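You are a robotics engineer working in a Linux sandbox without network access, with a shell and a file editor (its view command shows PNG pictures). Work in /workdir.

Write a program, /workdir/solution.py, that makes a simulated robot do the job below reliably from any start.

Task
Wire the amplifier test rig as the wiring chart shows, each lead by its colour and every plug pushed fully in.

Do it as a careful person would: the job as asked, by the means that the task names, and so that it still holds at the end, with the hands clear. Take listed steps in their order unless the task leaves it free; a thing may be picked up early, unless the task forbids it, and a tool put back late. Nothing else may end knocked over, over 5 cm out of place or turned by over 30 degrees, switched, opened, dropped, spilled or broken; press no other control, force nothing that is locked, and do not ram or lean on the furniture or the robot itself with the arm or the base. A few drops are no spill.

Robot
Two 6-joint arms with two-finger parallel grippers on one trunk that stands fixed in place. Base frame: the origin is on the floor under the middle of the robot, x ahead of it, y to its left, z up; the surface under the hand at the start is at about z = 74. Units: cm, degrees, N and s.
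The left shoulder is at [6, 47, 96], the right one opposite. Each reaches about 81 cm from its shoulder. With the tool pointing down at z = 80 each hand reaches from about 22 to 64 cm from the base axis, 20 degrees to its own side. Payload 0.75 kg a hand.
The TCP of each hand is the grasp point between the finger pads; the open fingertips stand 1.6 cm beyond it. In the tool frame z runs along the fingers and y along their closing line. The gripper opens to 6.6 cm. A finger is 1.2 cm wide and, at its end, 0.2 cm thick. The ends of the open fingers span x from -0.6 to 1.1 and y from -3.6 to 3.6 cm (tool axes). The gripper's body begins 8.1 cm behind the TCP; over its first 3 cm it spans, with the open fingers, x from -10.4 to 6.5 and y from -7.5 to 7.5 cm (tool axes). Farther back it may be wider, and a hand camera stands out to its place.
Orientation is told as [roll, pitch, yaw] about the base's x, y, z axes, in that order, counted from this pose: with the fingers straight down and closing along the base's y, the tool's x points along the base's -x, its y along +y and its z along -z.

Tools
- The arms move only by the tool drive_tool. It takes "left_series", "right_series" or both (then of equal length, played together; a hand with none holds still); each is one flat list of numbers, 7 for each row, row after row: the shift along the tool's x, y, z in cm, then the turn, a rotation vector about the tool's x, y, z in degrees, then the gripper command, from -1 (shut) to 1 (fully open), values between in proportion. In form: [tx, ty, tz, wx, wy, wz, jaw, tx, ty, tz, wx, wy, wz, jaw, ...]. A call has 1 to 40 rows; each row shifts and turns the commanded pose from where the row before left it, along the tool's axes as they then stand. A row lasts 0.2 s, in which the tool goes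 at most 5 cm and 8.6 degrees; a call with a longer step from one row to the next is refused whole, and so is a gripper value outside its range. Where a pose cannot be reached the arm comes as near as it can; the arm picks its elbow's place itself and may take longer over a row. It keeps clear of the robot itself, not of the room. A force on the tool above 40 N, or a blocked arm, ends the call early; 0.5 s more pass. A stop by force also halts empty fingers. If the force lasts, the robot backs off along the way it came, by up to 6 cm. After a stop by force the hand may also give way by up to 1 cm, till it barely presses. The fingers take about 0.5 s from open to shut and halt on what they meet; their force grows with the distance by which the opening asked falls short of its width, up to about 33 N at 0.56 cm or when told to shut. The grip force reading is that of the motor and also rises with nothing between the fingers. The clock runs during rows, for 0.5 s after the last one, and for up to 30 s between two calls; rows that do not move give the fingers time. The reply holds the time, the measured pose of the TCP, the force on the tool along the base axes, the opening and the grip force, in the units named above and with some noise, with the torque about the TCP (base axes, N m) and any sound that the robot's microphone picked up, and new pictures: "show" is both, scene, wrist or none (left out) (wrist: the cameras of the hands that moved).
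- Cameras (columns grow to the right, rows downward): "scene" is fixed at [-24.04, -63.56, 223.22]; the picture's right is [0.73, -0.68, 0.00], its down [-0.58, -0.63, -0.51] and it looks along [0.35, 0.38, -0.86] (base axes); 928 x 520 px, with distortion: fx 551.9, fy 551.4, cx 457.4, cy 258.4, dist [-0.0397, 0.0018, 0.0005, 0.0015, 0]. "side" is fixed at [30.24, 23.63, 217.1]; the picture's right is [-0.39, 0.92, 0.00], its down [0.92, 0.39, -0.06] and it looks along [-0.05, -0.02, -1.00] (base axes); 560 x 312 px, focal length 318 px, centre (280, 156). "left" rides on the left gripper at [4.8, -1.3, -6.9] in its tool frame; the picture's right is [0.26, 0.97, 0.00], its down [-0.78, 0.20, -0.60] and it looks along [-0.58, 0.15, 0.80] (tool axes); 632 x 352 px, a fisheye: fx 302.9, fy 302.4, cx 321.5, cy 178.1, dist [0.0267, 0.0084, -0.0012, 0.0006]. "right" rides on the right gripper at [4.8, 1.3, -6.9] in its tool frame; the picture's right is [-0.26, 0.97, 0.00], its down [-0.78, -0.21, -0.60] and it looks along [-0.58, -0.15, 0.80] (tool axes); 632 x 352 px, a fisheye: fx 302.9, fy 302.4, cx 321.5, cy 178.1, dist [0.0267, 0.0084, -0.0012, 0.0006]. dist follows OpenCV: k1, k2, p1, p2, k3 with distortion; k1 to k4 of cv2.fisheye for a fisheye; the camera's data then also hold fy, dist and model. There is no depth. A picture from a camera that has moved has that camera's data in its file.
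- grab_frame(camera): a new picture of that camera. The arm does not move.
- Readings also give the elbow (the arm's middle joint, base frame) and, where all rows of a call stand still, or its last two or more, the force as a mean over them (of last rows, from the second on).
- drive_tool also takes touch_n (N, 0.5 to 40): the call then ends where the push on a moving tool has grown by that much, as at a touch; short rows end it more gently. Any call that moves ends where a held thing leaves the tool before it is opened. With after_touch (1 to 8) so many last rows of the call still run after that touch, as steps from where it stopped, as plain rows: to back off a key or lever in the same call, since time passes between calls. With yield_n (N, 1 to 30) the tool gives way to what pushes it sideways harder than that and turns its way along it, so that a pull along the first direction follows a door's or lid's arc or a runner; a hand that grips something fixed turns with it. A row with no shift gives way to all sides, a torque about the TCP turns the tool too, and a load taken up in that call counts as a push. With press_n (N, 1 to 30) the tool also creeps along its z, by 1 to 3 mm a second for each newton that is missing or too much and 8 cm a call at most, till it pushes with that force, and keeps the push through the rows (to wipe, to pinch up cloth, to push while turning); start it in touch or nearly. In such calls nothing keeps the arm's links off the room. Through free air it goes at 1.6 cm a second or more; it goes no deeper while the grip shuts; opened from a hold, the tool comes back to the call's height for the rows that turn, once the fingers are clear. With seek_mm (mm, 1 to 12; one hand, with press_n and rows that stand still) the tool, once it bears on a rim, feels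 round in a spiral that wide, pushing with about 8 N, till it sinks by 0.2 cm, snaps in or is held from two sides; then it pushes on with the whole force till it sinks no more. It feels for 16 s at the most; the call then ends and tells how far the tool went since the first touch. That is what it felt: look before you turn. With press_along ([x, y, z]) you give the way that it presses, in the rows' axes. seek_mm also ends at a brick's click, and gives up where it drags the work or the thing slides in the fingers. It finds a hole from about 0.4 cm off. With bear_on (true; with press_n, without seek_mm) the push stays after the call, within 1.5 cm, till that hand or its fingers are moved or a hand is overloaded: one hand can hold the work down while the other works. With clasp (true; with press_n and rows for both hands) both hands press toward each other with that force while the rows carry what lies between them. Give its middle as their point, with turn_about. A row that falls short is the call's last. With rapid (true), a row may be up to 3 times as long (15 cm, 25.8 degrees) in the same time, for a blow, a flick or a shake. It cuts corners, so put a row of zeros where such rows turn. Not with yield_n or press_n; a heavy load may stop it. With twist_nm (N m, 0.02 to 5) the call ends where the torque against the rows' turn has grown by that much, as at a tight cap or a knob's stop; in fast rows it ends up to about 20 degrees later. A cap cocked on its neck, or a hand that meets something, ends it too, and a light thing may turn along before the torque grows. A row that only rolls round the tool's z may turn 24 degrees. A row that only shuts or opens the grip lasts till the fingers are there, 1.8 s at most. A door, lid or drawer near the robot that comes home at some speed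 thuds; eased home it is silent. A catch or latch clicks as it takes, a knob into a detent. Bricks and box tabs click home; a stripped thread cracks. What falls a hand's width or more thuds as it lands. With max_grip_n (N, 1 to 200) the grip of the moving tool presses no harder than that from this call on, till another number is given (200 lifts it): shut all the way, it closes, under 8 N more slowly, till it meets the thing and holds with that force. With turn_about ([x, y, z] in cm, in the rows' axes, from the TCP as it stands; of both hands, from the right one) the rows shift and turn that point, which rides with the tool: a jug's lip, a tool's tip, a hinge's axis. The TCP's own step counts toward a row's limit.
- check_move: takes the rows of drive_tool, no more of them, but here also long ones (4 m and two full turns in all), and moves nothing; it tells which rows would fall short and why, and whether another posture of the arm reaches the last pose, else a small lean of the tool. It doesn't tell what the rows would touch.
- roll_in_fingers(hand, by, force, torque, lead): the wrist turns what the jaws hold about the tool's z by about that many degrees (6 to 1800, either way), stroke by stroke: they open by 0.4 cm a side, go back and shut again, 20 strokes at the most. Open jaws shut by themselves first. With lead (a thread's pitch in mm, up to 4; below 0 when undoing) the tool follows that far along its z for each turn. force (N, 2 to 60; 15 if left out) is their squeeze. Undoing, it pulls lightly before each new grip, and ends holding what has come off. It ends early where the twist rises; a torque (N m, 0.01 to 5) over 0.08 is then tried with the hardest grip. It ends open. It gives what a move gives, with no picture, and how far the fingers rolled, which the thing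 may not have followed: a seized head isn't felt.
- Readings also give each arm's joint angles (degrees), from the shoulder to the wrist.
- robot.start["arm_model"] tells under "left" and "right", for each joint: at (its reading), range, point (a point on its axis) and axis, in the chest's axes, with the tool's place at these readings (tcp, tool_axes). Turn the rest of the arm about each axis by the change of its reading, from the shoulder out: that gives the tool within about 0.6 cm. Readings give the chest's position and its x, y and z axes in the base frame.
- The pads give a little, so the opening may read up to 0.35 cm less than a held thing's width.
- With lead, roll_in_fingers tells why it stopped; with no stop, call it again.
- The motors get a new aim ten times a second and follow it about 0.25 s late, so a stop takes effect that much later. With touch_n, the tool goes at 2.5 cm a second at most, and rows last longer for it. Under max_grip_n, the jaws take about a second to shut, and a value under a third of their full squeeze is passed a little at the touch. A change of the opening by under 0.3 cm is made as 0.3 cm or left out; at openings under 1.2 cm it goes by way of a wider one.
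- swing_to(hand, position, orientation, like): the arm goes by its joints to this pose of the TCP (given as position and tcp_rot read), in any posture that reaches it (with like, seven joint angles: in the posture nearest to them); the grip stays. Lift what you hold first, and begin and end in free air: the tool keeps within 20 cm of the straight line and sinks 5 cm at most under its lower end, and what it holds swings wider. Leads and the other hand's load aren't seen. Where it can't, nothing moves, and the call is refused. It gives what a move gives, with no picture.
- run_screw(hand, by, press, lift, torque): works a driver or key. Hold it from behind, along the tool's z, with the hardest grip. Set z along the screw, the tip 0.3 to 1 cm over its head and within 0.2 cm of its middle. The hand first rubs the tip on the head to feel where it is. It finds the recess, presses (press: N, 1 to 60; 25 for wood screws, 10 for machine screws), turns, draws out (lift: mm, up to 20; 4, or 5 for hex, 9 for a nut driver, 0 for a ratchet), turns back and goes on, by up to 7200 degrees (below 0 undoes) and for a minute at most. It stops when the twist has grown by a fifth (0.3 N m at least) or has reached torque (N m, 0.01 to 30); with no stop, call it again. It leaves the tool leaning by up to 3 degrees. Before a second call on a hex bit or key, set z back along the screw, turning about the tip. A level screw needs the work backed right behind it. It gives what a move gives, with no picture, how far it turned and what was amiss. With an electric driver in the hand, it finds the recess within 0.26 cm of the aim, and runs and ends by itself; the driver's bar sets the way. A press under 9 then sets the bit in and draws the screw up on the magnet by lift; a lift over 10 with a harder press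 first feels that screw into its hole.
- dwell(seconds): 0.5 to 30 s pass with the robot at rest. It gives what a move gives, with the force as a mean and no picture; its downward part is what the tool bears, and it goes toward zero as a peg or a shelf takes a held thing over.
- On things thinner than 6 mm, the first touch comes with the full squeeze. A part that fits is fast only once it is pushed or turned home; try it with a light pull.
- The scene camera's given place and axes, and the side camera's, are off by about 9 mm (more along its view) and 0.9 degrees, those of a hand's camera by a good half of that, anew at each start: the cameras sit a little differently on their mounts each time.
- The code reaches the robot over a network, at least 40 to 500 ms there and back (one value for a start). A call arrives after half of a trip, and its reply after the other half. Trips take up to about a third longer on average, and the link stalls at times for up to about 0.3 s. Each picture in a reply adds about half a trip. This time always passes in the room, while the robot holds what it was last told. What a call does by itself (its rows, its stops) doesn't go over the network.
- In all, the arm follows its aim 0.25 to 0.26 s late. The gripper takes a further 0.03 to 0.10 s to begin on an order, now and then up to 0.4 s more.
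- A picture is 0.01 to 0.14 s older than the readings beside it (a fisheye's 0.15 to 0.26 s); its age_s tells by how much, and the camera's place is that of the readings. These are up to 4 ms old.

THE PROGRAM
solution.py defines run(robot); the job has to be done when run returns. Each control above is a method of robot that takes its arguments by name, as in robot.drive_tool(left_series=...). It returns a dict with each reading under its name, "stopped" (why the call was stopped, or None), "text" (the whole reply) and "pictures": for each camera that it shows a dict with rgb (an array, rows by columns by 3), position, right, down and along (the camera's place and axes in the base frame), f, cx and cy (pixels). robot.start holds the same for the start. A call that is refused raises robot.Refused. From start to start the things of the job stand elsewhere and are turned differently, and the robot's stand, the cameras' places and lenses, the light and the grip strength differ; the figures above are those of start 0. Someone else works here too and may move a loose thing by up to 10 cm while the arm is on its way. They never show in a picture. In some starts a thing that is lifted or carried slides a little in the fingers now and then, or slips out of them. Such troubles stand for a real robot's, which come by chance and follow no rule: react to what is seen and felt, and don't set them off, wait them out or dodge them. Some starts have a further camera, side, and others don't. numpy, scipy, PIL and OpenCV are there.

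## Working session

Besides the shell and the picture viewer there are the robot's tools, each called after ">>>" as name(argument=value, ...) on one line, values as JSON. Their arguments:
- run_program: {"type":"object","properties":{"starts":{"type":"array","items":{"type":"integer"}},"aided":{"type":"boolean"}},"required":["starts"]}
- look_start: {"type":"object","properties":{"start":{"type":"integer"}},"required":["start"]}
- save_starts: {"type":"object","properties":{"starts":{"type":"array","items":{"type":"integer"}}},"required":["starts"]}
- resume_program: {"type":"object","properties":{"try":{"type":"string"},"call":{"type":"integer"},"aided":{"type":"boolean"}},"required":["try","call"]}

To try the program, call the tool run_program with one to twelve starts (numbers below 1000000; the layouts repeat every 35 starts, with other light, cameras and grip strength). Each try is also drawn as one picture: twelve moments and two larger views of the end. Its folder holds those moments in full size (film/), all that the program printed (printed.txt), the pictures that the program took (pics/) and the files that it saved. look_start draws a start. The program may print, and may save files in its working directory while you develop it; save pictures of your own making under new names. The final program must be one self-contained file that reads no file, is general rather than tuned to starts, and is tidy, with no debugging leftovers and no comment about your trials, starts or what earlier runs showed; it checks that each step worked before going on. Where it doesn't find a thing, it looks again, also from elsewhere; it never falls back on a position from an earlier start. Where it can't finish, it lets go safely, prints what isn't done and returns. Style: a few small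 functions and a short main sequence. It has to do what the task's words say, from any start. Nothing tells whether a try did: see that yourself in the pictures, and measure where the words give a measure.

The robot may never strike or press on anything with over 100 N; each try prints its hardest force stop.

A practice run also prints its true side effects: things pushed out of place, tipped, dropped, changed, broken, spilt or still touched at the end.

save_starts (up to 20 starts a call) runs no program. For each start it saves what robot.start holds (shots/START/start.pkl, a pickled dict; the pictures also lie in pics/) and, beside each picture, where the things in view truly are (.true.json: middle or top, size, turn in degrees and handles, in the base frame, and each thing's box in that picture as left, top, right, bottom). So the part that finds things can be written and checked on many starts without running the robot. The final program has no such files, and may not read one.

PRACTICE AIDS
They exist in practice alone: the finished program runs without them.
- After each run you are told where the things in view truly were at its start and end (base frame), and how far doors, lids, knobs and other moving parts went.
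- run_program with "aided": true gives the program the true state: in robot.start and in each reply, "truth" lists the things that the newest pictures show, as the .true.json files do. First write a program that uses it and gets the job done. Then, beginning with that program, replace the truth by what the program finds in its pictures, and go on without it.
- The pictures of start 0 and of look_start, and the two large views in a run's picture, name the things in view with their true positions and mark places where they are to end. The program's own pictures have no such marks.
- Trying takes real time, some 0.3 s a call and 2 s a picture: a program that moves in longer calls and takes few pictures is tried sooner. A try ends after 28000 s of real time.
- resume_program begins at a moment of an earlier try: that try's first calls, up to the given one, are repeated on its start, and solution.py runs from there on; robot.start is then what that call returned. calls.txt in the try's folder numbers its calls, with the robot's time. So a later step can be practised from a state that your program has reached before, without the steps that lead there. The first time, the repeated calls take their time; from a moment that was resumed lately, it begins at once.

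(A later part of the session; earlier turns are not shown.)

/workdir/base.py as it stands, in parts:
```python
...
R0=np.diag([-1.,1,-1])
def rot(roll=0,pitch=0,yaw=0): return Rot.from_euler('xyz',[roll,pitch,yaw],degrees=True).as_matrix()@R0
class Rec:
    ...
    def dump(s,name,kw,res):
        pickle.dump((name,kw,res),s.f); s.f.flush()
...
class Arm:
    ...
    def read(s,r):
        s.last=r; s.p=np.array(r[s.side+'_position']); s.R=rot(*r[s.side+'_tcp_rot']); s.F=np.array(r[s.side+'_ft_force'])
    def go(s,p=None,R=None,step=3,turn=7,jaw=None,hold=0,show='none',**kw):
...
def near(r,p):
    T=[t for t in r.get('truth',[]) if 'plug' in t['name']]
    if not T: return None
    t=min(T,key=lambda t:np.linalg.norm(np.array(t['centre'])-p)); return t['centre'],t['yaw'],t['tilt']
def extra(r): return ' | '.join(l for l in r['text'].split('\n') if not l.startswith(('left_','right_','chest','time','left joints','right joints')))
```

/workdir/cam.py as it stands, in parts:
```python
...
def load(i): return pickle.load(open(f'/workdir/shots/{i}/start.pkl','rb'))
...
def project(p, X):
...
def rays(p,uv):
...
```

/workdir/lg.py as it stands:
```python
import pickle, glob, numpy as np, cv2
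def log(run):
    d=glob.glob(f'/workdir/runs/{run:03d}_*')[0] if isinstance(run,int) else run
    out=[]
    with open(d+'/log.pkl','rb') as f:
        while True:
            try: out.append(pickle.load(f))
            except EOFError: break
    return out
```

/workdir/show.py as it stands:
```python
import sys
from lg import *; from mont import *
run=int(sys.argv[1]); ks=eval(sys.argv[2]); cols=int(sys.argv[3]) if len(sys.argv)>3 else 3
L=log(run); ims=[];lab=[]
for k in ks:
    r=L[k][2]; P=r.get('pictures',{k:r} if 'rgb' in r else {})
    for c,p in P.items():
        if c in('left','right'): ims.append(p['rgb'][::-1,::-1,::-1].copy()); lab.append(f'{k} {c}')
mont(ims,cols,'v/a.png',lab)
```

View /workdir/v/a.png

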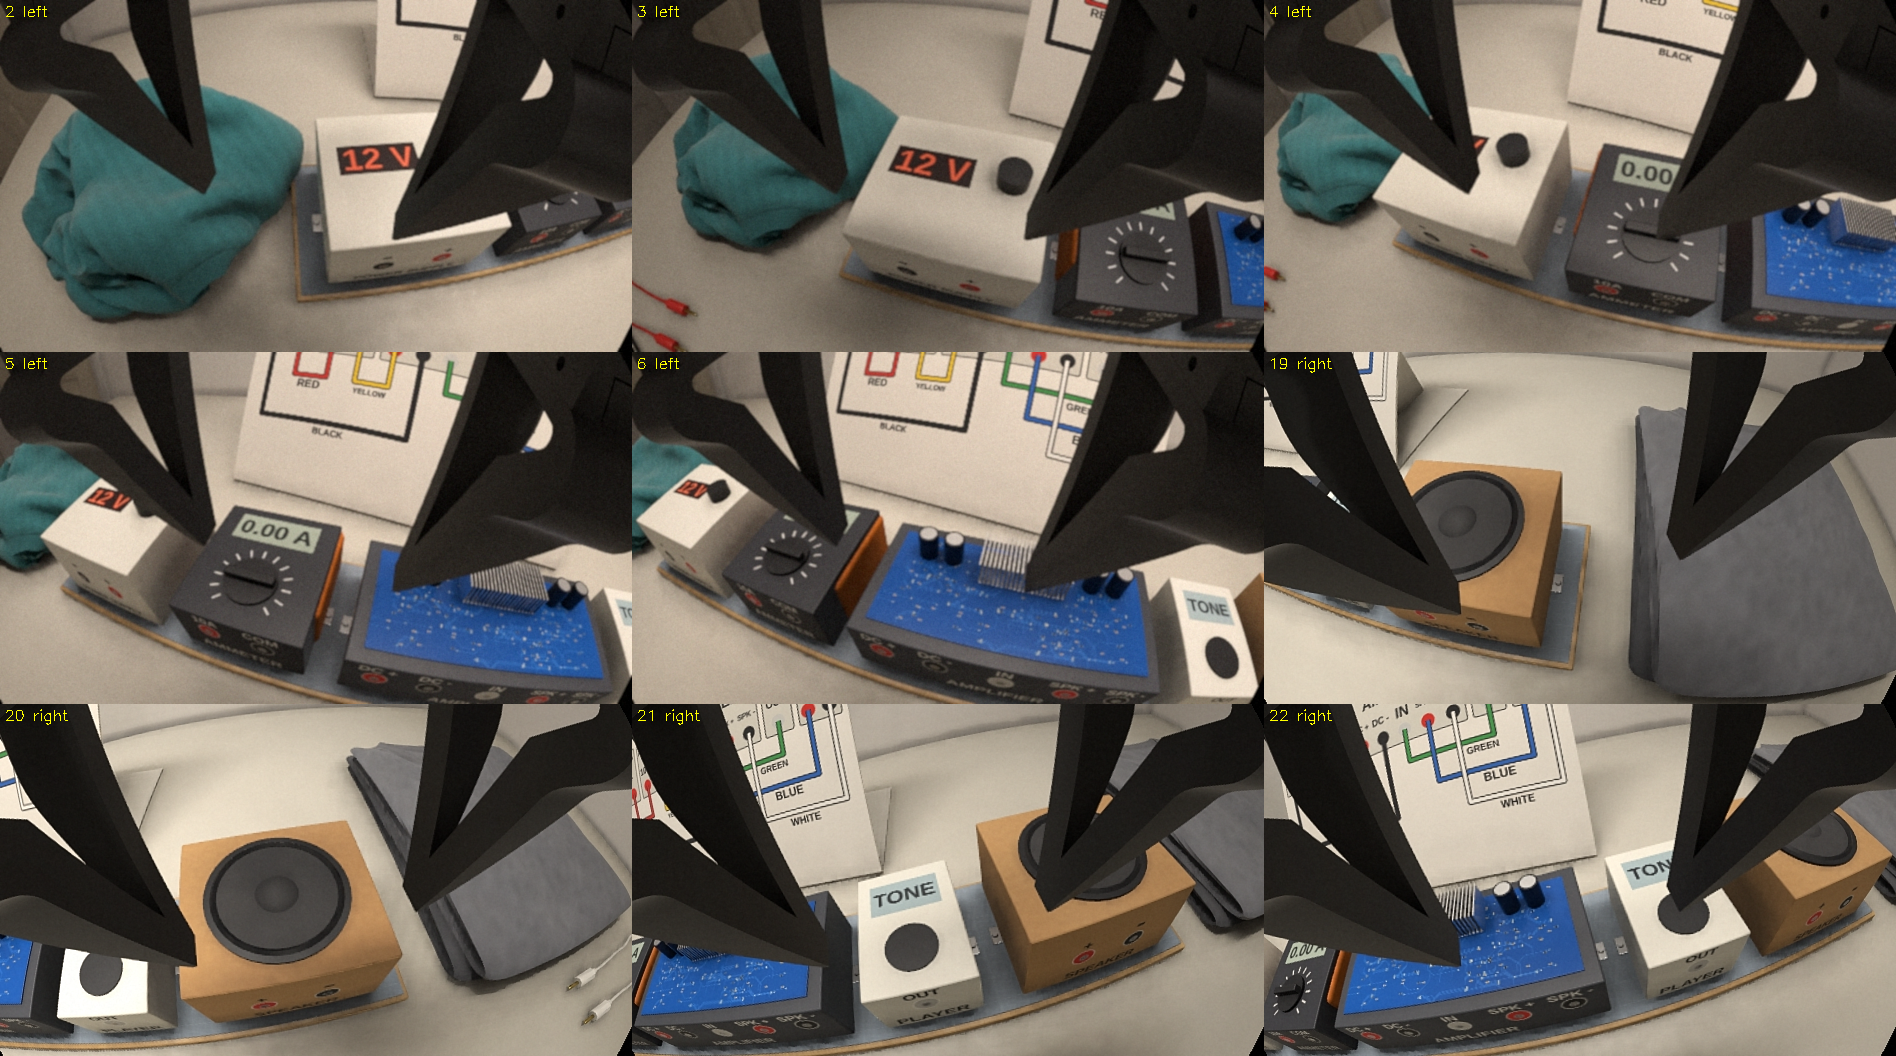

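```bash
cd /workdir; cat > ba.py <<'E'
from cam import *; from mont import *; from lg import *
from scipy.optimize import least_squares
from scipy.sparse import lil_matrix
from scipy.spatial.transform import Rotation as Rot
V=[]
for run in (3,6):
    for k,(n,kw,r) in enumerate(log(run)):
        if k==0 or (run==3 and k in (8,9)): continue
        for c,p in r.get('pictures',{}).items():
            if c in('left','right'): V.append(dict(p,side=c,id=(run,k),r={a:b for a,b in r.items() if a not in('pictures','truth')}))
masks={}
for s in('left','right'):
    m=np.percentile([v['rgb'].mean(2) for v in V if v['side']==s],90,axis=0)<95
    masks[s]=cv2.dilate(m.astype(np.uint8),np.ones((9,9)))==0
sift=cv2.SIFT_create(contrastThreshold=0.015)
for v in V:
    g=cv2.cvtColor(v['rgb'],cv2.COLOR_RGB2GRAY); g=(255*(g/255)**0.7).astype(np.uint8)
    kp,de=sift.detectAndCompute(g,masks[v['side']].astype(np.uint8))
    v['uv']=np.array([k.pt for k in kp])-0.25; v['de']=np.sqrt(de/de.sum(1,keepdims=True)); v['ray']=rays(v,v['uv'])
par={}
def find(a):
    while par.setdefault(a,a)!=a: a=par[a]
    return a
for i,a in enumerate(V):
    for j in range(i):
        b=V[j]; base=a['position']-b['position']
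        if np.linalg.norm(base)>25: continue
        S=a['de']@b['de'].T; m=S.argmax(1); s=np.sort(S,1); d=np.sqrt(2-2*s[:,-2:]+1e-9)
        ok=(d[:,1]<0.72*d[:,0])&(S.argmax(0)[m]==np.arange(len(m)))
        for q in np.nonzero(ok)[0]:
            ra,rb=a['ray'][q],b['ray'][m[q]]; t,res,*_=np.linalg.lstsq(np.c_[ra,-rb],-base,rcond=None)
            if len(res) and res[0]<1.5**2 and 5<t.min() and t.max()<50: par[find((i,q))]=find((j,m[q]))
tr={}
for a in list(par): tr.setdefault(find(a),[]).append(a)
tr=[t for t in tr.values() if len({i for i,q in t})==len(t) and len(t)>=3]
X=[]
for t in tr:
    A=np.zeros((3,3));b=np.zeros(3)
    for i,q in t: M=np.eye(3)-np.outer(V[i]['ray'][q],V[i]['ray'][q]);A+=M;b+=M@V[i]['position']
    X.append(np.linalg.solve(A,b))
X=np.array(X); O=np.array([(i,q,n) for n,t in enumerate(tr) for i,q in t]); print(len(V),len(X),len(O))
ray=np.array([V[i]['ray'][q] for i,q,n in O]); C=np.array([v['position'] for v in V]); nv=len(V)
def res(x):
    P=x[:6*nv].reshape(-1,6); Y=x[6*nv:].reshape(-1,3)
    d=Y[O[:,2]]-(C+P[:,:3])[O[:,0]]; d/=np.linalg.norm(d,axis=1,keepdims=True)
    e=(Rot.from_rotvec(P[O[:,0],3:]).apply(ray)-d)*303/0.5
    e=e/(1+(e**2).sum(1,keepdims=True)/4)**0.25
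    return np.r_[e.ravel(),(P/[1,1,1,.05,.05,.05]).ravel()]
J=lil_matrix((3*len(O)+6*nv,6*nv+X.size),dtype=int)
for k,(i,q,n) in enumerate(O): J[3*k:3*k+3,6*i:6*i+6]=1; J[3*k:3*k+3,6*nv+3*n:6*nv+3*n+3]=1
for k in range(6*nv): J[3*len(O)+k,k]=1
from scipy.optimize._numdiff import approx_derivative, group_columns
from scipy.sparse.linalg import spsolve
from scipy.sparse import identity
x=np.r_[np.zeros(6*nv),X.ravel()]; gr=group_columns(J); lam=1e-1
for it in range(80):
    r=res(x); A=approx_derivative(res,x,method='2-point',sparsity=(J,gr)); H=(A.T@A).tocsc()
    while True:
        dx=spsolve(H+lam*identity(len(x),format='csc'),-A.T@r)
        if (res(x+dx)**2).sum()<=r@r or lam>1e6: break
        lam*=5
    x+=dx; lam/=3
e=np.linalg.norm(res(x)[:3*len(O)].reshape(-1,3),axis=1)*.5; print('median px',np.median(e))
P=x[:6*nv].reshape(-1,6)
for i,(v,p) in enumerate(zip(V,P)):
    print(v['id'],v['side'],(O[:,0]==i).sum(),np.round(v['r'][v['side']+'_position']),p[:3].round(2),np.degrees(p[3:]).round(1))
    v['rep']={k:v[k].copy() for k in('position','right','down','along')}
    v['position']=v['position']+p[:3]
    for k in('right','down','along'): v[k]=Rot.from_rotvec(p[3:]).apply(v[k])
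    del v['de']
pickle.dump((V,masks,x[6*nv:].reshape(-1,3)),open('ba.pkl','wb'))
E
time python3 ba.py
```

```text
44 962 4267
median px 0.34756979834532453
(3, 2) left 22 [38. 38. 92.] [0.37 0.56 0.23] [ 1.5  0.4 -0.5]
(3, 3) left 59 [41. 38. 82.] [0.1  0.25 0.31] [ 0.6  0.7 -0.9]
(3, 4) left 116 [40. 30. 81.] [-0.13  0.06  0.32] [ 0.8  0.4 -0.6]
(3, 5) left 139 [40. 22. 81.] [-0.24 -0.03  0.28] [ 0.8  0.1 -0.5]
(3, 6) left 159 [40. 14. 81.] [-0.47 -0.07  0.34] [ 0.7 -0.  -0.5]
(3, 7) left 180 [40.  6. 81.] [-0.73  0.04  0.44] [ 0.5 -0.2 -0.6]
(3, 12) right 69 [ 40. -25.  81.] [-0.4  -0.6  -0.21] [-0.6 -0.5  2. ]
(3, 13) right 105 [ 40. -17.  81.] [ 0.29 -0.04 -0.06] [-1.1  0.3  0.8]
(3, 14) right 126 [ 40. -10.  81.] [0.34 0.12 0.03] [-1.5  0.2  0.3]
(3, 15) right 164 [40. -2. 81.] [0.55 0.16 0.  ] [-1.4  0.1  0.2]
(3, 16) right 170 [40.  6. 81.] [ 0.7   0.2  -0.03] [-1.4  0.1 -0.3]
(3, 17) right 188 [40.  6. 81.] [0.73 0.2  0.06] [-1.3  0.1 -0.2]
(3, 18) right 165 [40. -2. 79.] [0.66 0.17 0.33] [-1.3  1.1  0.3]
(3, 19) right 125 [ 40. -10.  79.] [0.42 0.1  0.08] [-1.4  0.6  0.5]
(3, 20) right 100 [ 40. -18.  80.] [ 0.3  -0.02 -0.11] [-1.1  0.3  0.8]
(3, 21) right 65 [ 40. -25.  80.] [ 0.04 -0.49  0.34] [-0.4  1.7  1.9]
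(6, 2) left 7 [51. 44. 91.] [ 0.1   0.08 -1.04] [ 0.8 -1.3 -0.4]
(6, 3) left 19 [51. 36. 91.] [-0.07 -0.17 -0.72] [ 1.2 -1.3 -0.1]
(6, 4) left 43 [51. 27. 91.] [-0.22  0.07 -0.53] [ 1.1 -1.4 -0.3]
(6, 5) left 53 [51. 18. 91.] [-0.2  -0.06  0.06] [ 1.4 -0.3 -0.2]
(6, 6) left 63 [51. 10. 91.] [-0.5  -0.21  0.28] [ 1.4 -0.4 -0.1]
(6, 7) left 149 [46.  3. 82.] [-0.96 -0.    0.51] [ 0.7  0.7 -1.1]
(6, 8) left 176 [46.  8. 80.] [-0.77 -0.07  0.45] [ 0.5  0.5 -0.9]
(6, 9) left 179 [45. 15. 80.] [-0.32 -0.3   0.3 ] [ 0.5 -0.2 -0.5]
(6, 10) left 109 [45. 22. 80.] [-0.5  -0.16  0.04] [ 1.3 -1.5 -0.7]
(6, 11) left 108 [45. 30. 81.] [-0.1  -0.14  0.24] [ 0.8  0.3 -0.6]
(6, 12) left 85 [45. 37. 81.] [0.07 0.08 0.24] [ 0.5  0.6 -0.9]
(6, 13) left 12 [45. 46. 82.] [-0.03 -0.42  0.01] [ 2.1 -0.  -0.1]
(6, 14) left 96 [32. 30. 84.] [-0.35  0.34  0.4 ] [ 0.5  0.4 -0.4]
(6, 15) left 112 [32. 12. 84.] [-0.45  0.24  0.31] [ 0.2 -0.3 -0.7]
(6, 16) left 108 [46. 22. 80.] [-0.32 -0.27 -0.06] [ 1.3 -2.  -0.3]
(6, 19) right 0 [ 51. -30.  91.] [0. 0. 0.] [0. 0. 0.]
(6, 20) right 2 [ 51. -22.  91.] [ 0.04 -0.1  -0.12] [ 0.5 -0.7 -4.9]
(6, 21) right 39 [ 49. -12.  90.] [ 0.03 -0.14 -0.45] [-0.9  0.1  0.4]
(6, 22) right 39 [49. -3. 91.] [ 0.35  0.   -0.29] [-0.9  0.2 -0. ]
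(6, 23) right 208 [45.  3. 82.] [ 0.65  0.42 -0.19] [-1.4 -0.2  0.5]
(6, 24) right 109 [45. -3. 79.] [ 0.51  0.26 -0.08] [-1.6  0.1  0.5]
(6, 25) right 113 [ 45. -11.  80.] [ 0.38 -0.12  0.02] [-1.4  0.1  0.4]
(6, 26) right 68 [ 45. -17.  80.] [-0.41 -0.32 -0.97] [-1.  -2.9  1.4]
(6, 27) right 78 [ 45. -23.  81.] [-0.37 -0.81 -0.41] [-0.1 -1.6  2.8]
(6, 28) right 25 [ 45. -32.  81.] [-0.47  0.67 -0.45] [-2.9 -1.   0.4]
(6, 29) right 85 [ 32. -16.  84.] [0.49 0.32 0.03] [-1.2 -0.   0.6]
(6, 30) right 137 [32. -1. 83.] [0.58 0.41 0.26] [-1.3 -0.   0.1]
(6, 31) right 93 [ 46. -12.  80.] [ 0.33 -0.2  -0.05] [-1.4  0.3  0.1]
real	0m26.910s
user	0m35.123s
sys	0m1.588s
```

```bash
cd /workdir; cat > t3.py <<'E'
from cam import *; from mont import *
V,masks,X=pickle.load(open('ba.pkl','rb'))
m=(X[:,0]>49)&(X[:,0]<52.5)&(X[:,2]>75.8)&(X[:,2]<80.5)
A=np.c_[np.ones(m.sum()),X[m,1],X[m,2]-78]; w=np.ones(m.sum())
for _ in range(20):
    c=np.linalg.lstsq(A*w[:,None],X[m,0]*w,rcond=None)[0]; w=1/np.sqrt(1+((A@c-X[m,0])/0.1)**2)
print(c)
for y in range(-28,44,6):
    q=m&(X[:,1]>y)&(X[:,1]<y+6)
    if q.sum(): print(y,q.sum(),np.median(X[q,0]).round(2),end='; ')
def mosaic(o,eu,ev,w,h,s,nrm):
    U,W=np.meshgrid(np.arange(w)/s,np.arange(h)/s); P=np.array(o)+U[...,None]*np.array(eu)+W[...,None]*np.array(ev)
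    acc=np.zeros((h,w,3));ws=np.zeros((h,w))+1e-30
    for v in V:
        if v['id'] in((6,19),(6,20),(6,28),(6,2),(6,13)): continue
        uv=project(v,P).astype(np.float32); im=cv2.remap(v['rgb'],uv[...,0],uv[...,1],cv2.INTER_CUBIC)
        ok=cv2.remap(masks[v['side']].astype(np.uint8),uv[...,0],uv[...,1],cv2.INTER_NEAREST)
        d=v['position']-P; n=np.linalg.norm(d,axis=2); wt=ok*(np.clip(d@nrm/n,0,1)**2*15/n)**10
        acc+=im*wt[...,None]; ws+=wt
    return (255*(acc/ws[...,None]/255)**.7).astype(np.uint8)[...,::-1].copy()
s=24
a=mosaic([c[0]+48*c[1],48,85],[-c[1],-1,0],[0,0,-1],1920,12*s,s,np.array([-1,0,0]))
b=mosaic([64,48,81],[0,-1,0],[-1,0,0],1920,17*s,s,np.array([0,0,1]))
for im in (a,b):
    for y in range(48,-32,-2): cv2.putText(im,str(y),((48-y)*s,10),0,0.35,(255,0,0),1); im[:16,(48-y)*s]=(255,0,0)
for z in range(85,73,-1): cv2.putText(a,str(z),(0,(85-z)*s),0,0.35,(255,0,0),1); a[(85-z)*s,::6]=(255,0,0)
for z in range(64,47,-2): cv2.putText(b,str(z),(0,(64-z)*s),0,0.35,(255,0,0),1); b[(64-z)*s,::6]=(255,0,0)
cv2.imwrite('v/a.png',np.vstack([a,b]))
E
python3 t3.py
```

```text
[ 5.09812995e+01  2.67432146e-02 -5.81390595e-03]
-28 31 50.51; -22 38 50.47; -16 41 50.66; -10 43 50.73; -4 40 50.96; 2 110 51.11; 8 52 51.23; 14 6 51.26; 20 90 51.59; 26 23 51.7; 32 23 51.96; 38 10 51.98; 
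```

View /workdir/v/a.png

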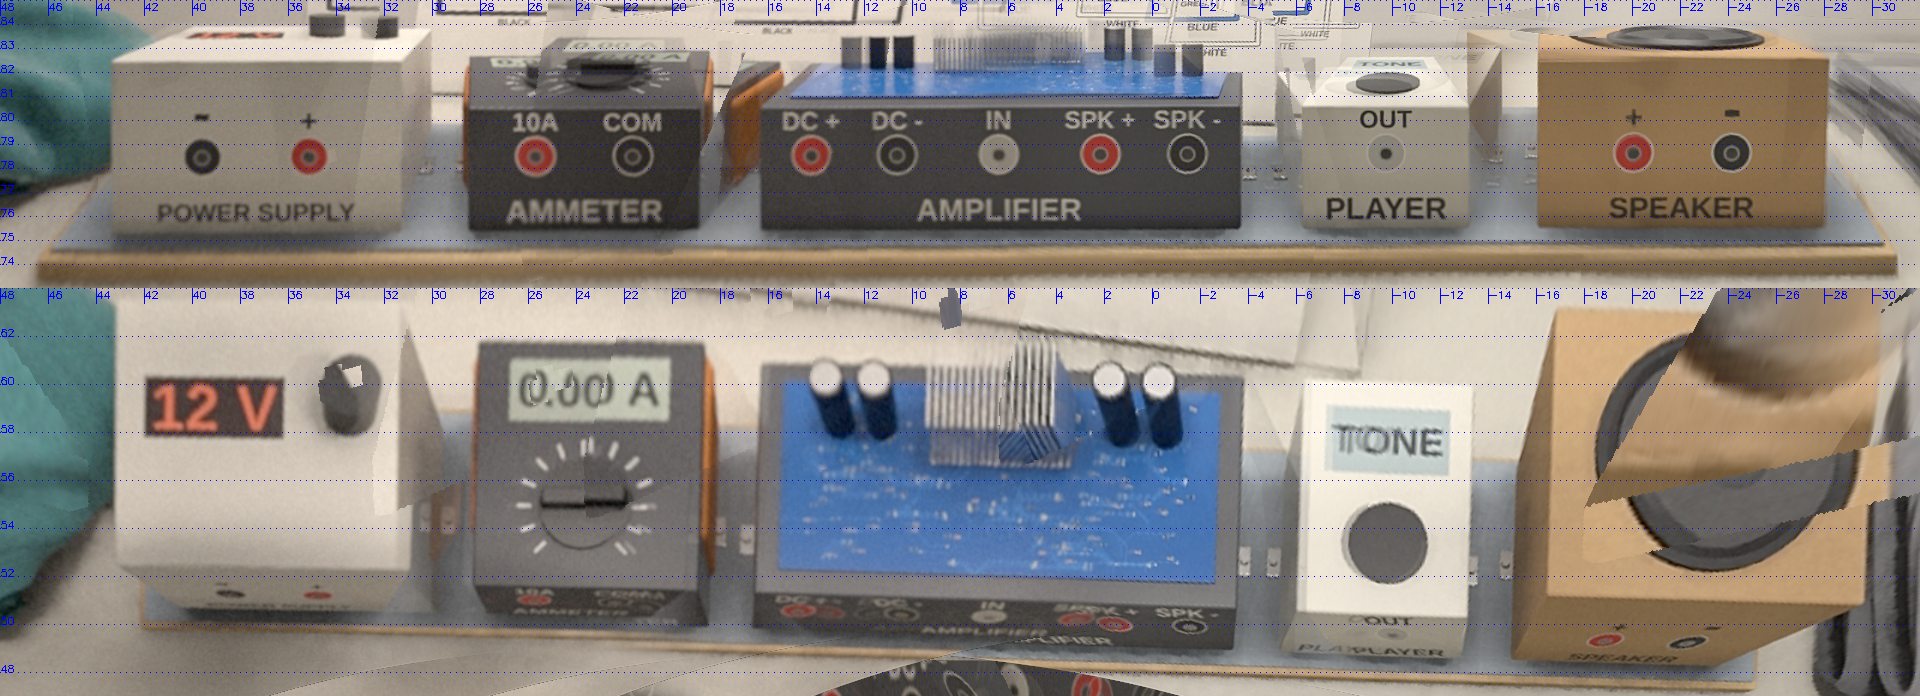

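```bash
cd /workdir; cat >> base.py <<'E'
def lean(az,tilt): return Rot.from_euler('yz',[-tilt,az],degrees=True).as_matrix()@R0
E
cat base.py > solution.py; cat >> solution.py <<'E'
def run(robot):
    robot=Rec(robot)
    L=Arm(robot,'left'); L.cp=np.array([47.1,39.1,79.8]); L.cR=rot(0,-25,0); L.jaw=-1
    Rr=Arm(robot,'right')
    R=lean(48,45); tip=np.array([53.3,5,80.5])
    Rr.go([40,-15,96],R,jaw=-1)
    Rr.go(tip-1.6*R[:,2]+[0,0,4],R,hold=2,show='wrist')
    Rr.go(tip-1.6*R[:,2]+[0,0,1.5],R,hold=2,show='wrist')
    r=robot.drive_tool(right_series=[0,0,0,0,0,0,-1]*15,press_n=25,press_along=list(Rr.R.T@[0,0,-1]),bear_on=True,show='wrist')
    Rr.read(r); print(r['time'],Rr.p,r['right_tcp_rot'],Rr.F,extra(r))
    for i in range(14):
        L.go(L.cp+[0.4,0,0],hold=1,show='wrist' if i%2 else 'none'); r=L.last; print('   ',L.p,near(r,L.p),r['right_position'],r['right_ft_force'],extra(r))
        if L.F[0]<-38: break
E
```

```text
(no output)
```

>>> resume_program(try="005_start0", call=24, aided=true)

```text
start 0: the program ran to its end; ended at 70 s after 18 calls; force stops 1, the hardest at 40 N; side effects: rig black lead a is still touched; picture: runs/007_start0/film.png
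truly, at the start (base frame, cm): patch lead middle [36.1, 70.9, 74.2]; banana plug middle [36.5, 59.5, 74.6], turned -168.0 degrees; banana plug middle [40.2, 60.3, 74.6], turned -168.0 degrees; patch lead middle [23.2, 85.1, 74.2]; banana plug middle [26.0, 74.1, 74.6], turned -156.0 degrees; banana plug middle [29.4, 75.7, 74.6], turned -156.0 degrees; patch lead middle [32.1, 69.8, 74.4]; banana plug middle [29.0, 58.7, 74.6], turned 178.0 degrees; banana plug middle [32.8, 58.6, 74.6], turned 178.0 degrees; patch lead middle [34.0, -70.1, 74.2]; jack plug middle [35.7, -60.9, 74.6], turned 8.0 degrees; jack plug middle [39.5, -60.4, 74.6], turned 8.0 degrees; patch lead middle [25.6, -58.8, 74.2]; banana plug middle [24.3, -47.5, 74.6], turned -3.0 degrees; banana plug middle [28.1, -47.7, 74.6], turned -3.0 degrees; patch lead middle [43.2, -60.8, 74.2]
truly, at the end (base frame, cm): patch lead middle [36.1, 70.9, 74.2]; banana plug middle [36.5, 59.5, 74.6], turned -168.0 degrees; banana plug middle [40.2, 60.3, 74.6], turned -168.0 degrees; patch lead middle [23.2, 85.1, 74.2]; banana plug middle [25.9, 74.1, 74.6], turned -158.0 degrees; banana plug middle [29.4, 75.6, 74.6], turned -157.0 degrees; patch lead middle [38.1, 40.9, 75.2]; banana plug middle [52.5, 38.9, 78.3], turned -90.0 degrees; banana plug middle [37.8, 54.9, 74.6], turned -12.0 degrees; patch lead middle [34.0, -70.1, 74.2]; jack plug middle [35.7, -60.9, 74.6], turned 8.0 degrees; jack plug middle [39.5, -60.4, 74.6], turned 8.0 degrees; patch lead middle [25.6, -58.8, 74.2]; banana plug middle [24.3, -47.5, 74.6], turned -3.0 degrees; banana plug middle [28.1, -47.7, 74.6], turned -3.0 degrees; patch lead middle [43.2, -60.8, 74.2]
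0, 89) [53.02, 3.78, 82.39] [4.4, 4.5, 0.2] stops so far: 1, the hardest at 40 N
left t 59.3 cmd [49.1 39.1 79.8] err [-0.81  0.18  0.02] rerr [ 0.2  0.8 -0. ] F [-13.9   2.5   1.3] w 1.02 None
    [48.29 39.28 79.82] ([49.0, 39.0, 78.4], -90.0, 89) [53.01, 3.8, 82.4] [4.5, 4.1, 0.5] stops so far: 1, the hardest at 40 N
left t 60.4 cmd [49.5 39.1 79.8] err [-0.93  0.14  0.01] rerr [ 0.3  1.  -0.1] F [-19.1   3.4   2.9] w 1.02 None
    [48.57 39.24 79.81] ([49.3, 39.0, 78.4], -90.0, 89) [53.0, 3.78, 82.41] [3.8, 3.5, 0.9] stops so far: 1, the hardest at 40 N
left t 61.7 cmd [49.9 39.1 79.8] err [-0.93  0.14  0.01] rerr [0.3 1.  0. ] F [-18.3   2.5   2.8] w 1.02 None
    [48.97 39.24 79.81] ([49.7, 39.0, 78.4], -90.0, 89) [52.99, 3.79, 82.41] [2.7, 3.4, 1.0] stops so far: 1, the hardest at 40 N
left t 62.8 cmd [50.3 39.1 79.8] err [-0.93  0.14  0.02] rerr [0.3 1.1 0. ] F [-18.4   2.5   3.6] w 1.02 None
    [49.37 39.24 79.82] ([50.1, 39.0, 78.4], -90.0, 89) [52.99, 3.79, 82.41] [2.5, 2.6, 0.2] stops so far: 1, the hardest at 40 N
left t 64.0 cmd [50.7 39.1 79.8] err [-0.99  0.14 -0.05] rerr [0.3 1.1 0. ] F [-18.1   2.4   3.4] w 1.02 None
    [49.71 39.24 79.75] ([50.5, 39.0, 78.4], -90.0, 89) [52.98, 3.79, 82.41] [2.2, 2.5, -0.1] stops so far: 1, the hardest at 40 N
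left t 65.1 cmd [51.1 39.1 79.8] err [-0.83  0.12 -0.04] rerr [ 0.3  1.  -0.1] F [-18.5   2.7   2.7] w 1.02 None
    [50.27 39.22 79.76] ([51.0, 39.0, 78.4], -90.0, 90) [52.98, 3.8, 82.41] [2.3, 2.0, 0.0] stops so far: 1, the hardest at 40 N
left t 66.3 cmd [51.5 39.1 79.8] err [-0.95  0.1  -0.04] rerr [ 0.3  1.2 -0.1] F [-18.6   2.1   2.7] w 1.02 None
    [50.55 39.2  79.76] ([51.3, 39.0, 78.4], -90.0, 90) [52.98, 3.8, 82.41] [0.6, 1.7, -0.2] stops so far: 1, the hardest at 40 N
left t 67.5 cmd [51.9 39.1 79.8] err [-1.    0.1  -0.06] rerr [ 0.4  1.2 -0.1] F [-19.6   2.9   2.4] w 1.02 None
    [50.9  39.2  79.74] ([51.6, 39.0, 78.3], -90.0, 90) [52.97, 3.81, 82.4] [2.4, 2.1, -0.5] stops so far: 1, the hardest at 40 N
left t 68.7 cmd [52.3 39.1 79.8] err [-0.91  0.1  -0.09] rerr [ 0.4  1.1 -0.3] F [-18.7   3.2   2.4] w 1.02 None
    [51.39 39.2  79.71] ([52.1, 39.0, 78.3], -90.0, 90) [52.96, 3.81, 82.4] [1.3, 1.2, -0.1] stops so far: 1, the hardest at 40 N
left t 69.8 cmd [52.7 39.1 79.8] err [-0.91  0.07 -0.1 ] rerr [ 0.4  1.1 -0.4] F [-19.8   2.1   2.7] w 1.02 None
    [51.79 39.17 79.7 ] ([52.5, 38.9, 78.3], -90.0, 91) [52.95, 3.81, 82.39] [1.8, 0.7, -0.5] stops so far: 1, the hardest at 40 N
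```

```bash
cd /workdir; head -12 runs/007_start0/printed.txt | cut -c1-400; python3 show.py 7 "[2,3,4,6,12,18]"
```

```text
right t 47.3 cmd [ 40. -15.  96.] err [-0.42 -0.63 -0.31] rerr [-1.4  0.2 -0.3] F [-8.1 -7.6  1.7] w 0.0 None
right t 50.2 cmd [52.54  4.16 85.63] err [ 0.01 -0.57 -0.58] rerr [-1.2 -0.2 -0.2] F [-15.  -16.4   2.1] w 0.0 None
right t 51.7 cmd [52.54  4.16 83.13] err [-0.   -0.61 -0.71] rerr [-1.6  0.2 -0.2] F [-12.2 -15.    4.8] w 0.0 None
53.4 [53.06  3.77 82.42] [-1.7, -45.3, 49.0] [ 6.7  7.1 -0.2] stops so far: 1, the hardest at 40 N | stopped in row 5 (right hand): the force on the tool passed its limit at 40 N (the readings are from after the stop); the commanded pose is now the measured one
left t 54.6 cmd [47.5 39.1 79.8] err [-0.54  0.17  0.25] rerr [ 0.1  0.2 -0.1] F [-11.6   1.6   1.2] w 1.02 None
    [46.96 39.27 80.05] ([47.7, 39.0, 78.6], -90.0, 89) [53.04, 3.77, 82.4] [6.6, 5.8, 0.4] stops so far: 1, the hardest at 40 N
left t 55.7 cmd [47.9 39.1 79.8] err [-0.4   0.15  0.43] rerr [-0.  -0.  -0.1] F [-12.2   2.7   2.7] w 1.02 None
    [47.5  39.25 80.23] ([48.3, 39.0, 78.8], -90.0, 90) [53.04, 3.77, 82.4] [5.4, 6.2, 0.7] stops so far: 1, the hardest at 40 N
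left t 57.0 cmd [48.3 39.1 79.8] err [-0.47  0.13  0.48] rerr [-0.  -0.  -0.1] F [-12.5   3.    3.5] w 1.02 None
    [47.83 39.23 80.28] ([48.6, 39.0, 78.9], -90.0, 89) [53.03, 3.77, 82.4] [6.1, 4.7, 0.2] stops so far: 1, the hardest at 40 N
left t 58.1 cmd [48.7 39.1 79.8] err [-0.68  0.12  0.32] rerr [ 0.1  0.4 -0.2] F [-17.1   2.6   4.6] w 1.02 None
    [48.02 39.22 80.12] ([48.8, 39.0, 78.7], -90.0, 89) [53.02, 3.78, 82.39] [4.4, 4.5, 0.2] stops so far: 1, the hardest at 40 N
```

View /workdir/v/a.png

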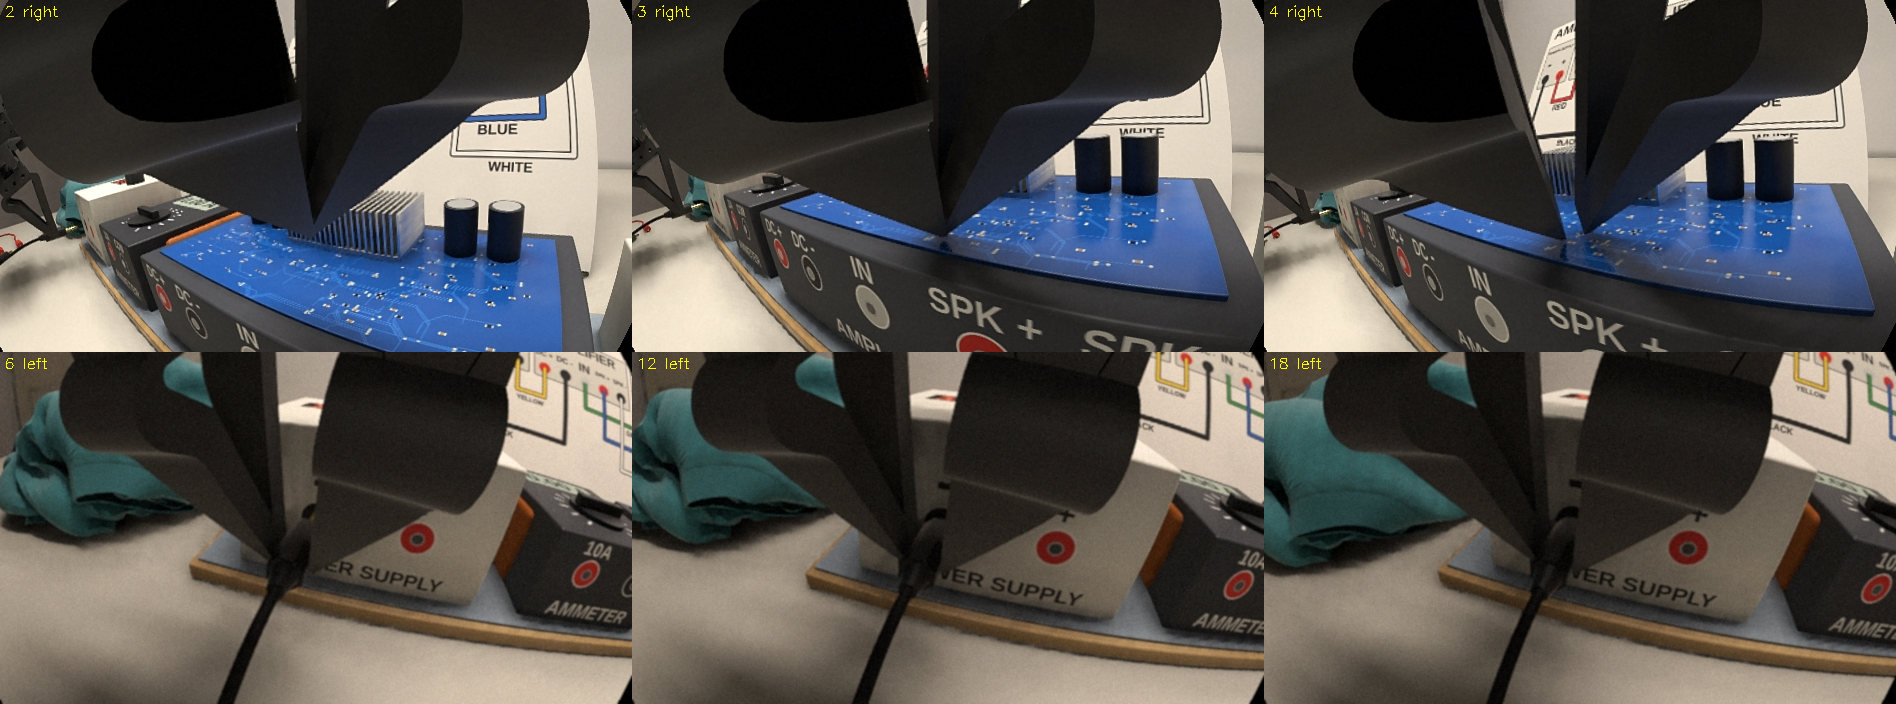

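```bash
cd /workdir; cat > kin.py <<'E'
import numpy as np
from scipy.spatial.transform import Rotation as Rot
IDX=[0,1,3,4,5,6]
def expm(w): return Rot.from_rotvec(w).as_matrix()
def logm(R): return Rot.from_matrix(R).as_rotvec()
class Chain:
    def __init__(s,m,chest=(0,0,96)):
        s.at=np.radians(np.array(m['at'])[IDX]); s.rng=np.radians(np.array(m['range'])[IDX])
        s.pt=np.array(m['point'])[IDX]+chest; s.ax=np.array(m['axis'])[IDX]; s.ax/=np.linalg.norm(s.ax,axis=1,keepdims=True)
        s.tcp=np.array(m['tcp'])+chest; s.R=Rot.from_matrix(np.array(m['tool_axes']).T).as_matrix()
    def fk(s,q):
        R=np.eye(3);t=np.zeros(3);A=[];P=[]
        for a,p,d in zip(s.ax,s.pt,q-s.at):
            A.append(R@a);P.append(R@p+t); E=expm(a*d); t=t+R@(p-E@p); R=R@E
        x=R@s.tcp+t; A=np.array(A)
        return x,R@s.R,np.vstack([np.cross(A,x-np.array(P)).T,A.T])
    def ik(s,p,R,q):
        q=q.copy()
        for _ in range(40):
            x,Q,J=s.fk(q); e=np.r_[p-x,20*logm(R@Q.T)]; J=J*np.array([1,1,1,20,20,20])[:,None]
            if e@e<1e-8: break
            d=np.linalg.solve(J.T@J+0.05*np.eye(6),J.T@e); q+=d*min(1,0.3/np.abs(d).max())
        return q,np.sqrt(e@e)
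E
cat > t4.py <<'E'
from kin import *; from lg import *; from base import rot
import matplotlib
E
cat > t4.py <<'E'
from kin import *; from lg import *; from base import rot
np.set_printoptions(precision=2,suppress=True,linewidth=200)
D=[]
for run in (3,6,4):
    L=log(run); st=L[0][2]
    for side in('left','right'):
        ch=Chain(st['arm_model'][side]); cp=np.array(st[side+'_position']); cR=rot(*st[side+'_tcp_rot']); qp=np.radians(np.array(st[side+'_joint angles'])[IDX])
        for k,(n,kw,r) in enumerate(L[1:],1):
            if side+'_series' not in kw: continue
            if r['stopped'] or 'out of reach' in r['text']: break
            rows=np.array(kw[side+'_series']).reshape(-1,7); prev=None
            for row in rows:
                if np.abs(row[:6]).max()>0: prev=(cp.copy(),cR.copy())
                cp=cp+cR@row[:3]; cR=cR@expm(np.radians(row[3:6]))
            q0=np.radians(np.array(r[side+'_joint angles'])[IDX]); p=np.array(r[side+'_position']); R=rot(*r[side+'_tcp_rot'])
            x,Q,J=ch.fk(q0); q,_=ch.ik(p,R,q0); qc,_=ch.ik(cp,cR,q0)
            tau=-J.T@np.r_[np.array(r[side+'_ft_force'])/100,r[side+'_torque']]
            last=np.degrees(qc-ch.ik(*prev,q0)[0]) if prev else np.zeros(6)
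            D.append((np.degrees(qc-q),tau,last,np.degrees(q),x-p,p))
E=np.array([d[0] for d in D]);T=np.array([d[1] for d in D]);M=np.array([d[2] for d in D]);Q=np.array([d[3] for d in D])
print('fk err',np.abs([d[4] for d in D]).max(0))
for j in range(6):
    A=np.c_[E[:,j],np.ones(len(E))]; c=np.linalg.lstsq(A,T[:,j],rcond=None)[0]
    pos=M[:,j]>0.5; neg=M[:,j]<-0.5
    print(j,'Nm/deg,off',c,'res',np.std(A@c-T[:,j]).round(3),'| err+',E[pos,j].mean().round(2),E[pos,j].std().round(2),'err-',E[neg,j].mean().round(2),E[neg,j].std().round(2),'| tau+',T[pos,j].mean().round(2),T[pos,j].std().round(2),'tau-',T[neg,j].mean().round(2),T[neg,j].std().round(2))
for d in D[-44:-18]: print(d[3].round(0),d[2].round(1),d[0],d[1])
E
python3 t4.py
```

```text
fk err [0.08 0.07 0.09]
0 Nm/deg,off [1.75 0.03] res 0.737 | err+ 0.2 0.16 err- -0.16 0.19 | tau+ 0.72 0.7 tau- -0.52 0.56
1 Nm/deg,off [ 0.12 -0.65] res 1.199 | err+ 0.23 0.83 err- -1.68 0.66 | tau+ -0.73 1.33 tau- -0.74 1.01
2 Nm/deg,off [ 1.29 -0.89] res 3.556 | err+ 0.39 0.26 err- -0.8 1.51 | tau+ 3.53 0.71 tau- -4.64 1.06
3 Nm/deg,off [-0.04 -0.05] res 0.241 | err+ 0.51 0.61 err- 0.45 0.79 | tau+ -0.14 0.2 tau- -0.05 0.27
4 Nm/deg,off [-0.47 -0.81] res 2.503 | err+ 0.16 0.71 err- -0.5 0.27 | tau+ -0.94 2.84 tau- -0.0 1.93
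5 Nm/deg,off [-0.  0.] res 0.052 | err+ -0.15 0.53 err- -0.21 0.54 | tau+ -0.0 0.06 tau- 0.02 0.04
[ 54.  35.  90. -24.  45.  70.] [ 2.   3.3 -6.2  0.9  3.3  0.4] [ 0.41 -0.09 -0.42  0.99 -0.17 -0.27] [ 1.05 -0.64 -4.45 -0.22 -2.51  0.08]
[ 59.  47.  67. -21.  57.  70.] [ 1.5  4.4 -8.6  0.8  4.4 -0.3] [ 0.36 -0.25 -0.48  0.91 -0.13 -0.38] [ 1.05 -0.86 -3.32 -0.19 -2.32 -0.05]
[ 63.  71.  21. -19.  80.  65.] [  1.2  15.1 -30.2   1.   14.7  -3.7] [ 0.21  3.64 -8.25  1.07  3.76 -1.12] [ 1.83 -1.8  -3.69  0.25 -4.47 -0.02]
[  4.  22.  88.   0.  70. -16.] [-0.7  5.1 -4.9  0.  -0.3 -2.9] [-0.07  0.35 -0.32 -0.06 -0.57 -0.15] [-0.26 -1.13 -5.13 -0.02 -3.42 -0.  ]
[14. 25. 84. -0. 71. 14.] [ 3.2  1.  -1.7  0.   0.6  9.9] [ 0.22  0.07  0.03  0.05 -0.32  0.1 ] [ 0.13 -1.19 -5.51 -0.   -3.36  0.02]
[24. 30. 75. -0. 75. 24.] [ 3.3  2.3 -3.8  0.   1.6  3.3] [ 0.15  0.01 -0.08  0.2  -0.24  0.  ] [ 0.36 -1.66 -5.34  0.11 -3.27  0.04]
[35. 33. 71. -6. 69. 37.] [ 3.6  1.5 -2.3 -2.5 -1.7  4.4] [ 0.11  0.44 -0.82  0.26 -0.29 -0.03] [ 0.47 -1.35 -5.17 -0.15 -3.84  0.01]
[42. 46. 49. -7. 79. 42.] [ 2.1  4.9 -9.1 -0.2  4.3  1.7] [ 0.11  0.1  -0.75  0.37  0.19  0.06] [ 0.6  -3.15 -7.21 -0.25 -5.58  0.01]
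[48. 40. 83. -1. 25. 44.] [  1.4   0.3   4.6   1.4 -10.5  -0.6] [ 0.27 -2.14  0.37  0.52 -0.79 -0.29] [ 0.58 -1.32  3.7   0.18  2.17  0.06]
[ 47.  37.  91. -16.  27.  55.] [-0.6 -0.8  2.3 -4.5  1.1  3.7] [-0.05 -2.24  0.13  0.43  0.23 -0.06] [-0.71 -1.05  3.9  -0.05  2.56 -0.1 ]
[ 48.  36.  91. -31.  45.  78.] [ 0.2  0.1 -0.2 -2.1  4.8  4. ] [ 0.28 -2.16  0.21  0.39 -0.14 -0.07] [-0.68 -1.32  2.34  0.28  2.18  0.08]
[35. 30. 98. -8. 45. 40.] [ -4.5  -1.2   1.3   7.1   1.9 -12.7] [ 0.12 -2.12  0.31  0.06  0.34  0.2 ] [-1.03 -1.34  2.79 -0.14  2.43  0.03]
[ 29.  20. 120. -33.  23.  57.] [ -2.4  -2.7   6.6 -11.4  -7.3   8.8] [-0.06 -1.72  0.25  0.36 -0.24 -0.22] [-0.81 -0.64  3.76  0.11  1.81 -0.09]
[ 18.  16. 126. -27.  17.  43.] [-3.9 -1.   1.8  2.6 -1.8 -5.9] [-0.29 -1.51  0.56 -0.03 -0.67  0.1 ] [-1.03 -1.05  3.54  0.14  1.72  0.06]
[ -2.  16. 122.  14.  30. -38.] [ -4.5   1.   -2.4   2.9   5.2 -12.6] [-0.32 -0.06 -0.67 -0.23  0.23 -0.21] [-1.14 -1.64 -3.79 -0.   -1.57  0.04]
[ 41.   0. 144. -41.  19.  68.] [  8.1  -0.8   0.7 -10.6   2.7  19.5] [ 0.46 -1.05  0.36  0.88  0.31 -0.66] [ 0.33 -0.26  3.84  0.39  1.61 -0.02]
[ 63.  21. 110. -34.  43.  87.] [ 2.3  4.1 -6.9  1.8  4.   1.2] [ 0.14  0.27 -0.48  0.29 -0.06 -0.17] [ 1.41 -0.13 -3.98 -0.27 -2.16  0.05]
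[ 41.  39.  85. -24.  64.  55.] [-3.1  4.1 -6.   0.2  4.8 -4.1] [-0.23  0.77 -1.08  0.37  0.25 -0.28] [ 0.71 -1.2  -5.09 -0.67 -2.99 -0.01]
[ 13.  -7. 118.   0.  69.  13.] [-4.6 -4.2  0.9  2.7  3.6 -5.8] [ 0.12 -1.07  0.23 -0.02  0.33  0.03] [-0.28  0.18  4.09 -0.09  2.86 -0.  ]
[  4. -11. 114.  -0.  77.   4.] [ 5.2 -2.5  1.2 -0.1  0.8  5.2] [-0.09 -0.73 -0.05  0.3   0.66 -0.16] [0.27 0.07 3.87 0.23 2.86 0.03]
[ 37.   4. 108.  -1.  68.  37.] [ 3.8  3.5 -2.7  0.  -0.8  3.8] [ 0.19  0.76 -1.08  0.82 -0.   -0.12] [ 0.07 -0.83 -3.97 -0.03 -2.56 -0.01]
[21. 28. 79. -1. 73.  1.] [-2.1  4.4 -6.2 -0.   1.8 -5.5] [-0.47  0.47 -0.64  0.73  0.25 -0.58] [-0.29 -1.77 -5.44 -0.22 -3.13 -0.06]
[29. 35. 68. -1. 78. 29.] [ 2.7  2.7 -4.7  0.   2.   9.3] [-0.08  0.52 -0.84  0.86  0.19 -0.46] [-0.02 -1.78 -5.54 -0.09 -3.6   0.  ]
[39. 35. 70.  1. 63. 37.] [ 2.4 -0.   0.5  0.1 -4.1  2.1] [ 0.01 -1.21  0.97  1.04 -0.91 -0.12] [-0.22  1.87  3.58 -0.03  1.88  0.06]
[46. 50. 41. -1. 76. 45.] [  2.2   6.6 -12.3  -0.6   5.7   2.3] [-0.07 -0.8   1.11  0.87 -1.09  0.12] [ 0.19 -3.59 -6.69 -0.07 -5.37 -0.04]
[53. 48. 68. -8. 32. 53.] [ 2.   0.7  4.2 -3.1 -9.9  3.3] [ 0.19 -2.46  0.56  1.38 -0.67 -0.72] [-0.08  0.35  4.16 -0.    2.46 -0.08]
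```

```bash
cd /workdir; cat base.py > solution.py; cat >> solution.py <<'E'
def run(robot):
    robot=Rec(robot)
    L=Arm(robot,'left'); L.cp=np.array([47.1,39.1,79.8]); L.cR=rot(0,-25,0); L.jaw=-1
    Rr=Arm(robot,'right')
    R=lean(48,45); tip=np.array([53.8,5,80.5])
    Rr.go([40,-15,96],R,jaw=-1)
    Rr.go(tip-1.6*R[:,2]+[0.5,0.5,4],R,hold=2)
    Rr.go(tip-1.6*R[:,2]+[0,0,2.0],R,hold=2,show='wrist')
    for n in (8,15):
        r=robot.drive_tool(right_series=[0,0,0,0,0,0,-1]*15,press_n=n,press_along=list(Rr.R.T@[0,0,-1]),bear_on=True,show='wrist')
        Rr.read(r); print(r['time'],Rr.p,r['right_tcp_rot'],Rr.F,r['right_gripper_width'],extra(r))
    for i in range(12):
        L.go(L.cp+[0.5,0,0],hold=1,show='wrist' if i%2 else 'none'); r=L.last; print('   ',near(r,L.p),r['right_position'],r['right_ft_force'],extra(r))
        if L.F[0]<-36: break
E
```

```text
(no output)
```

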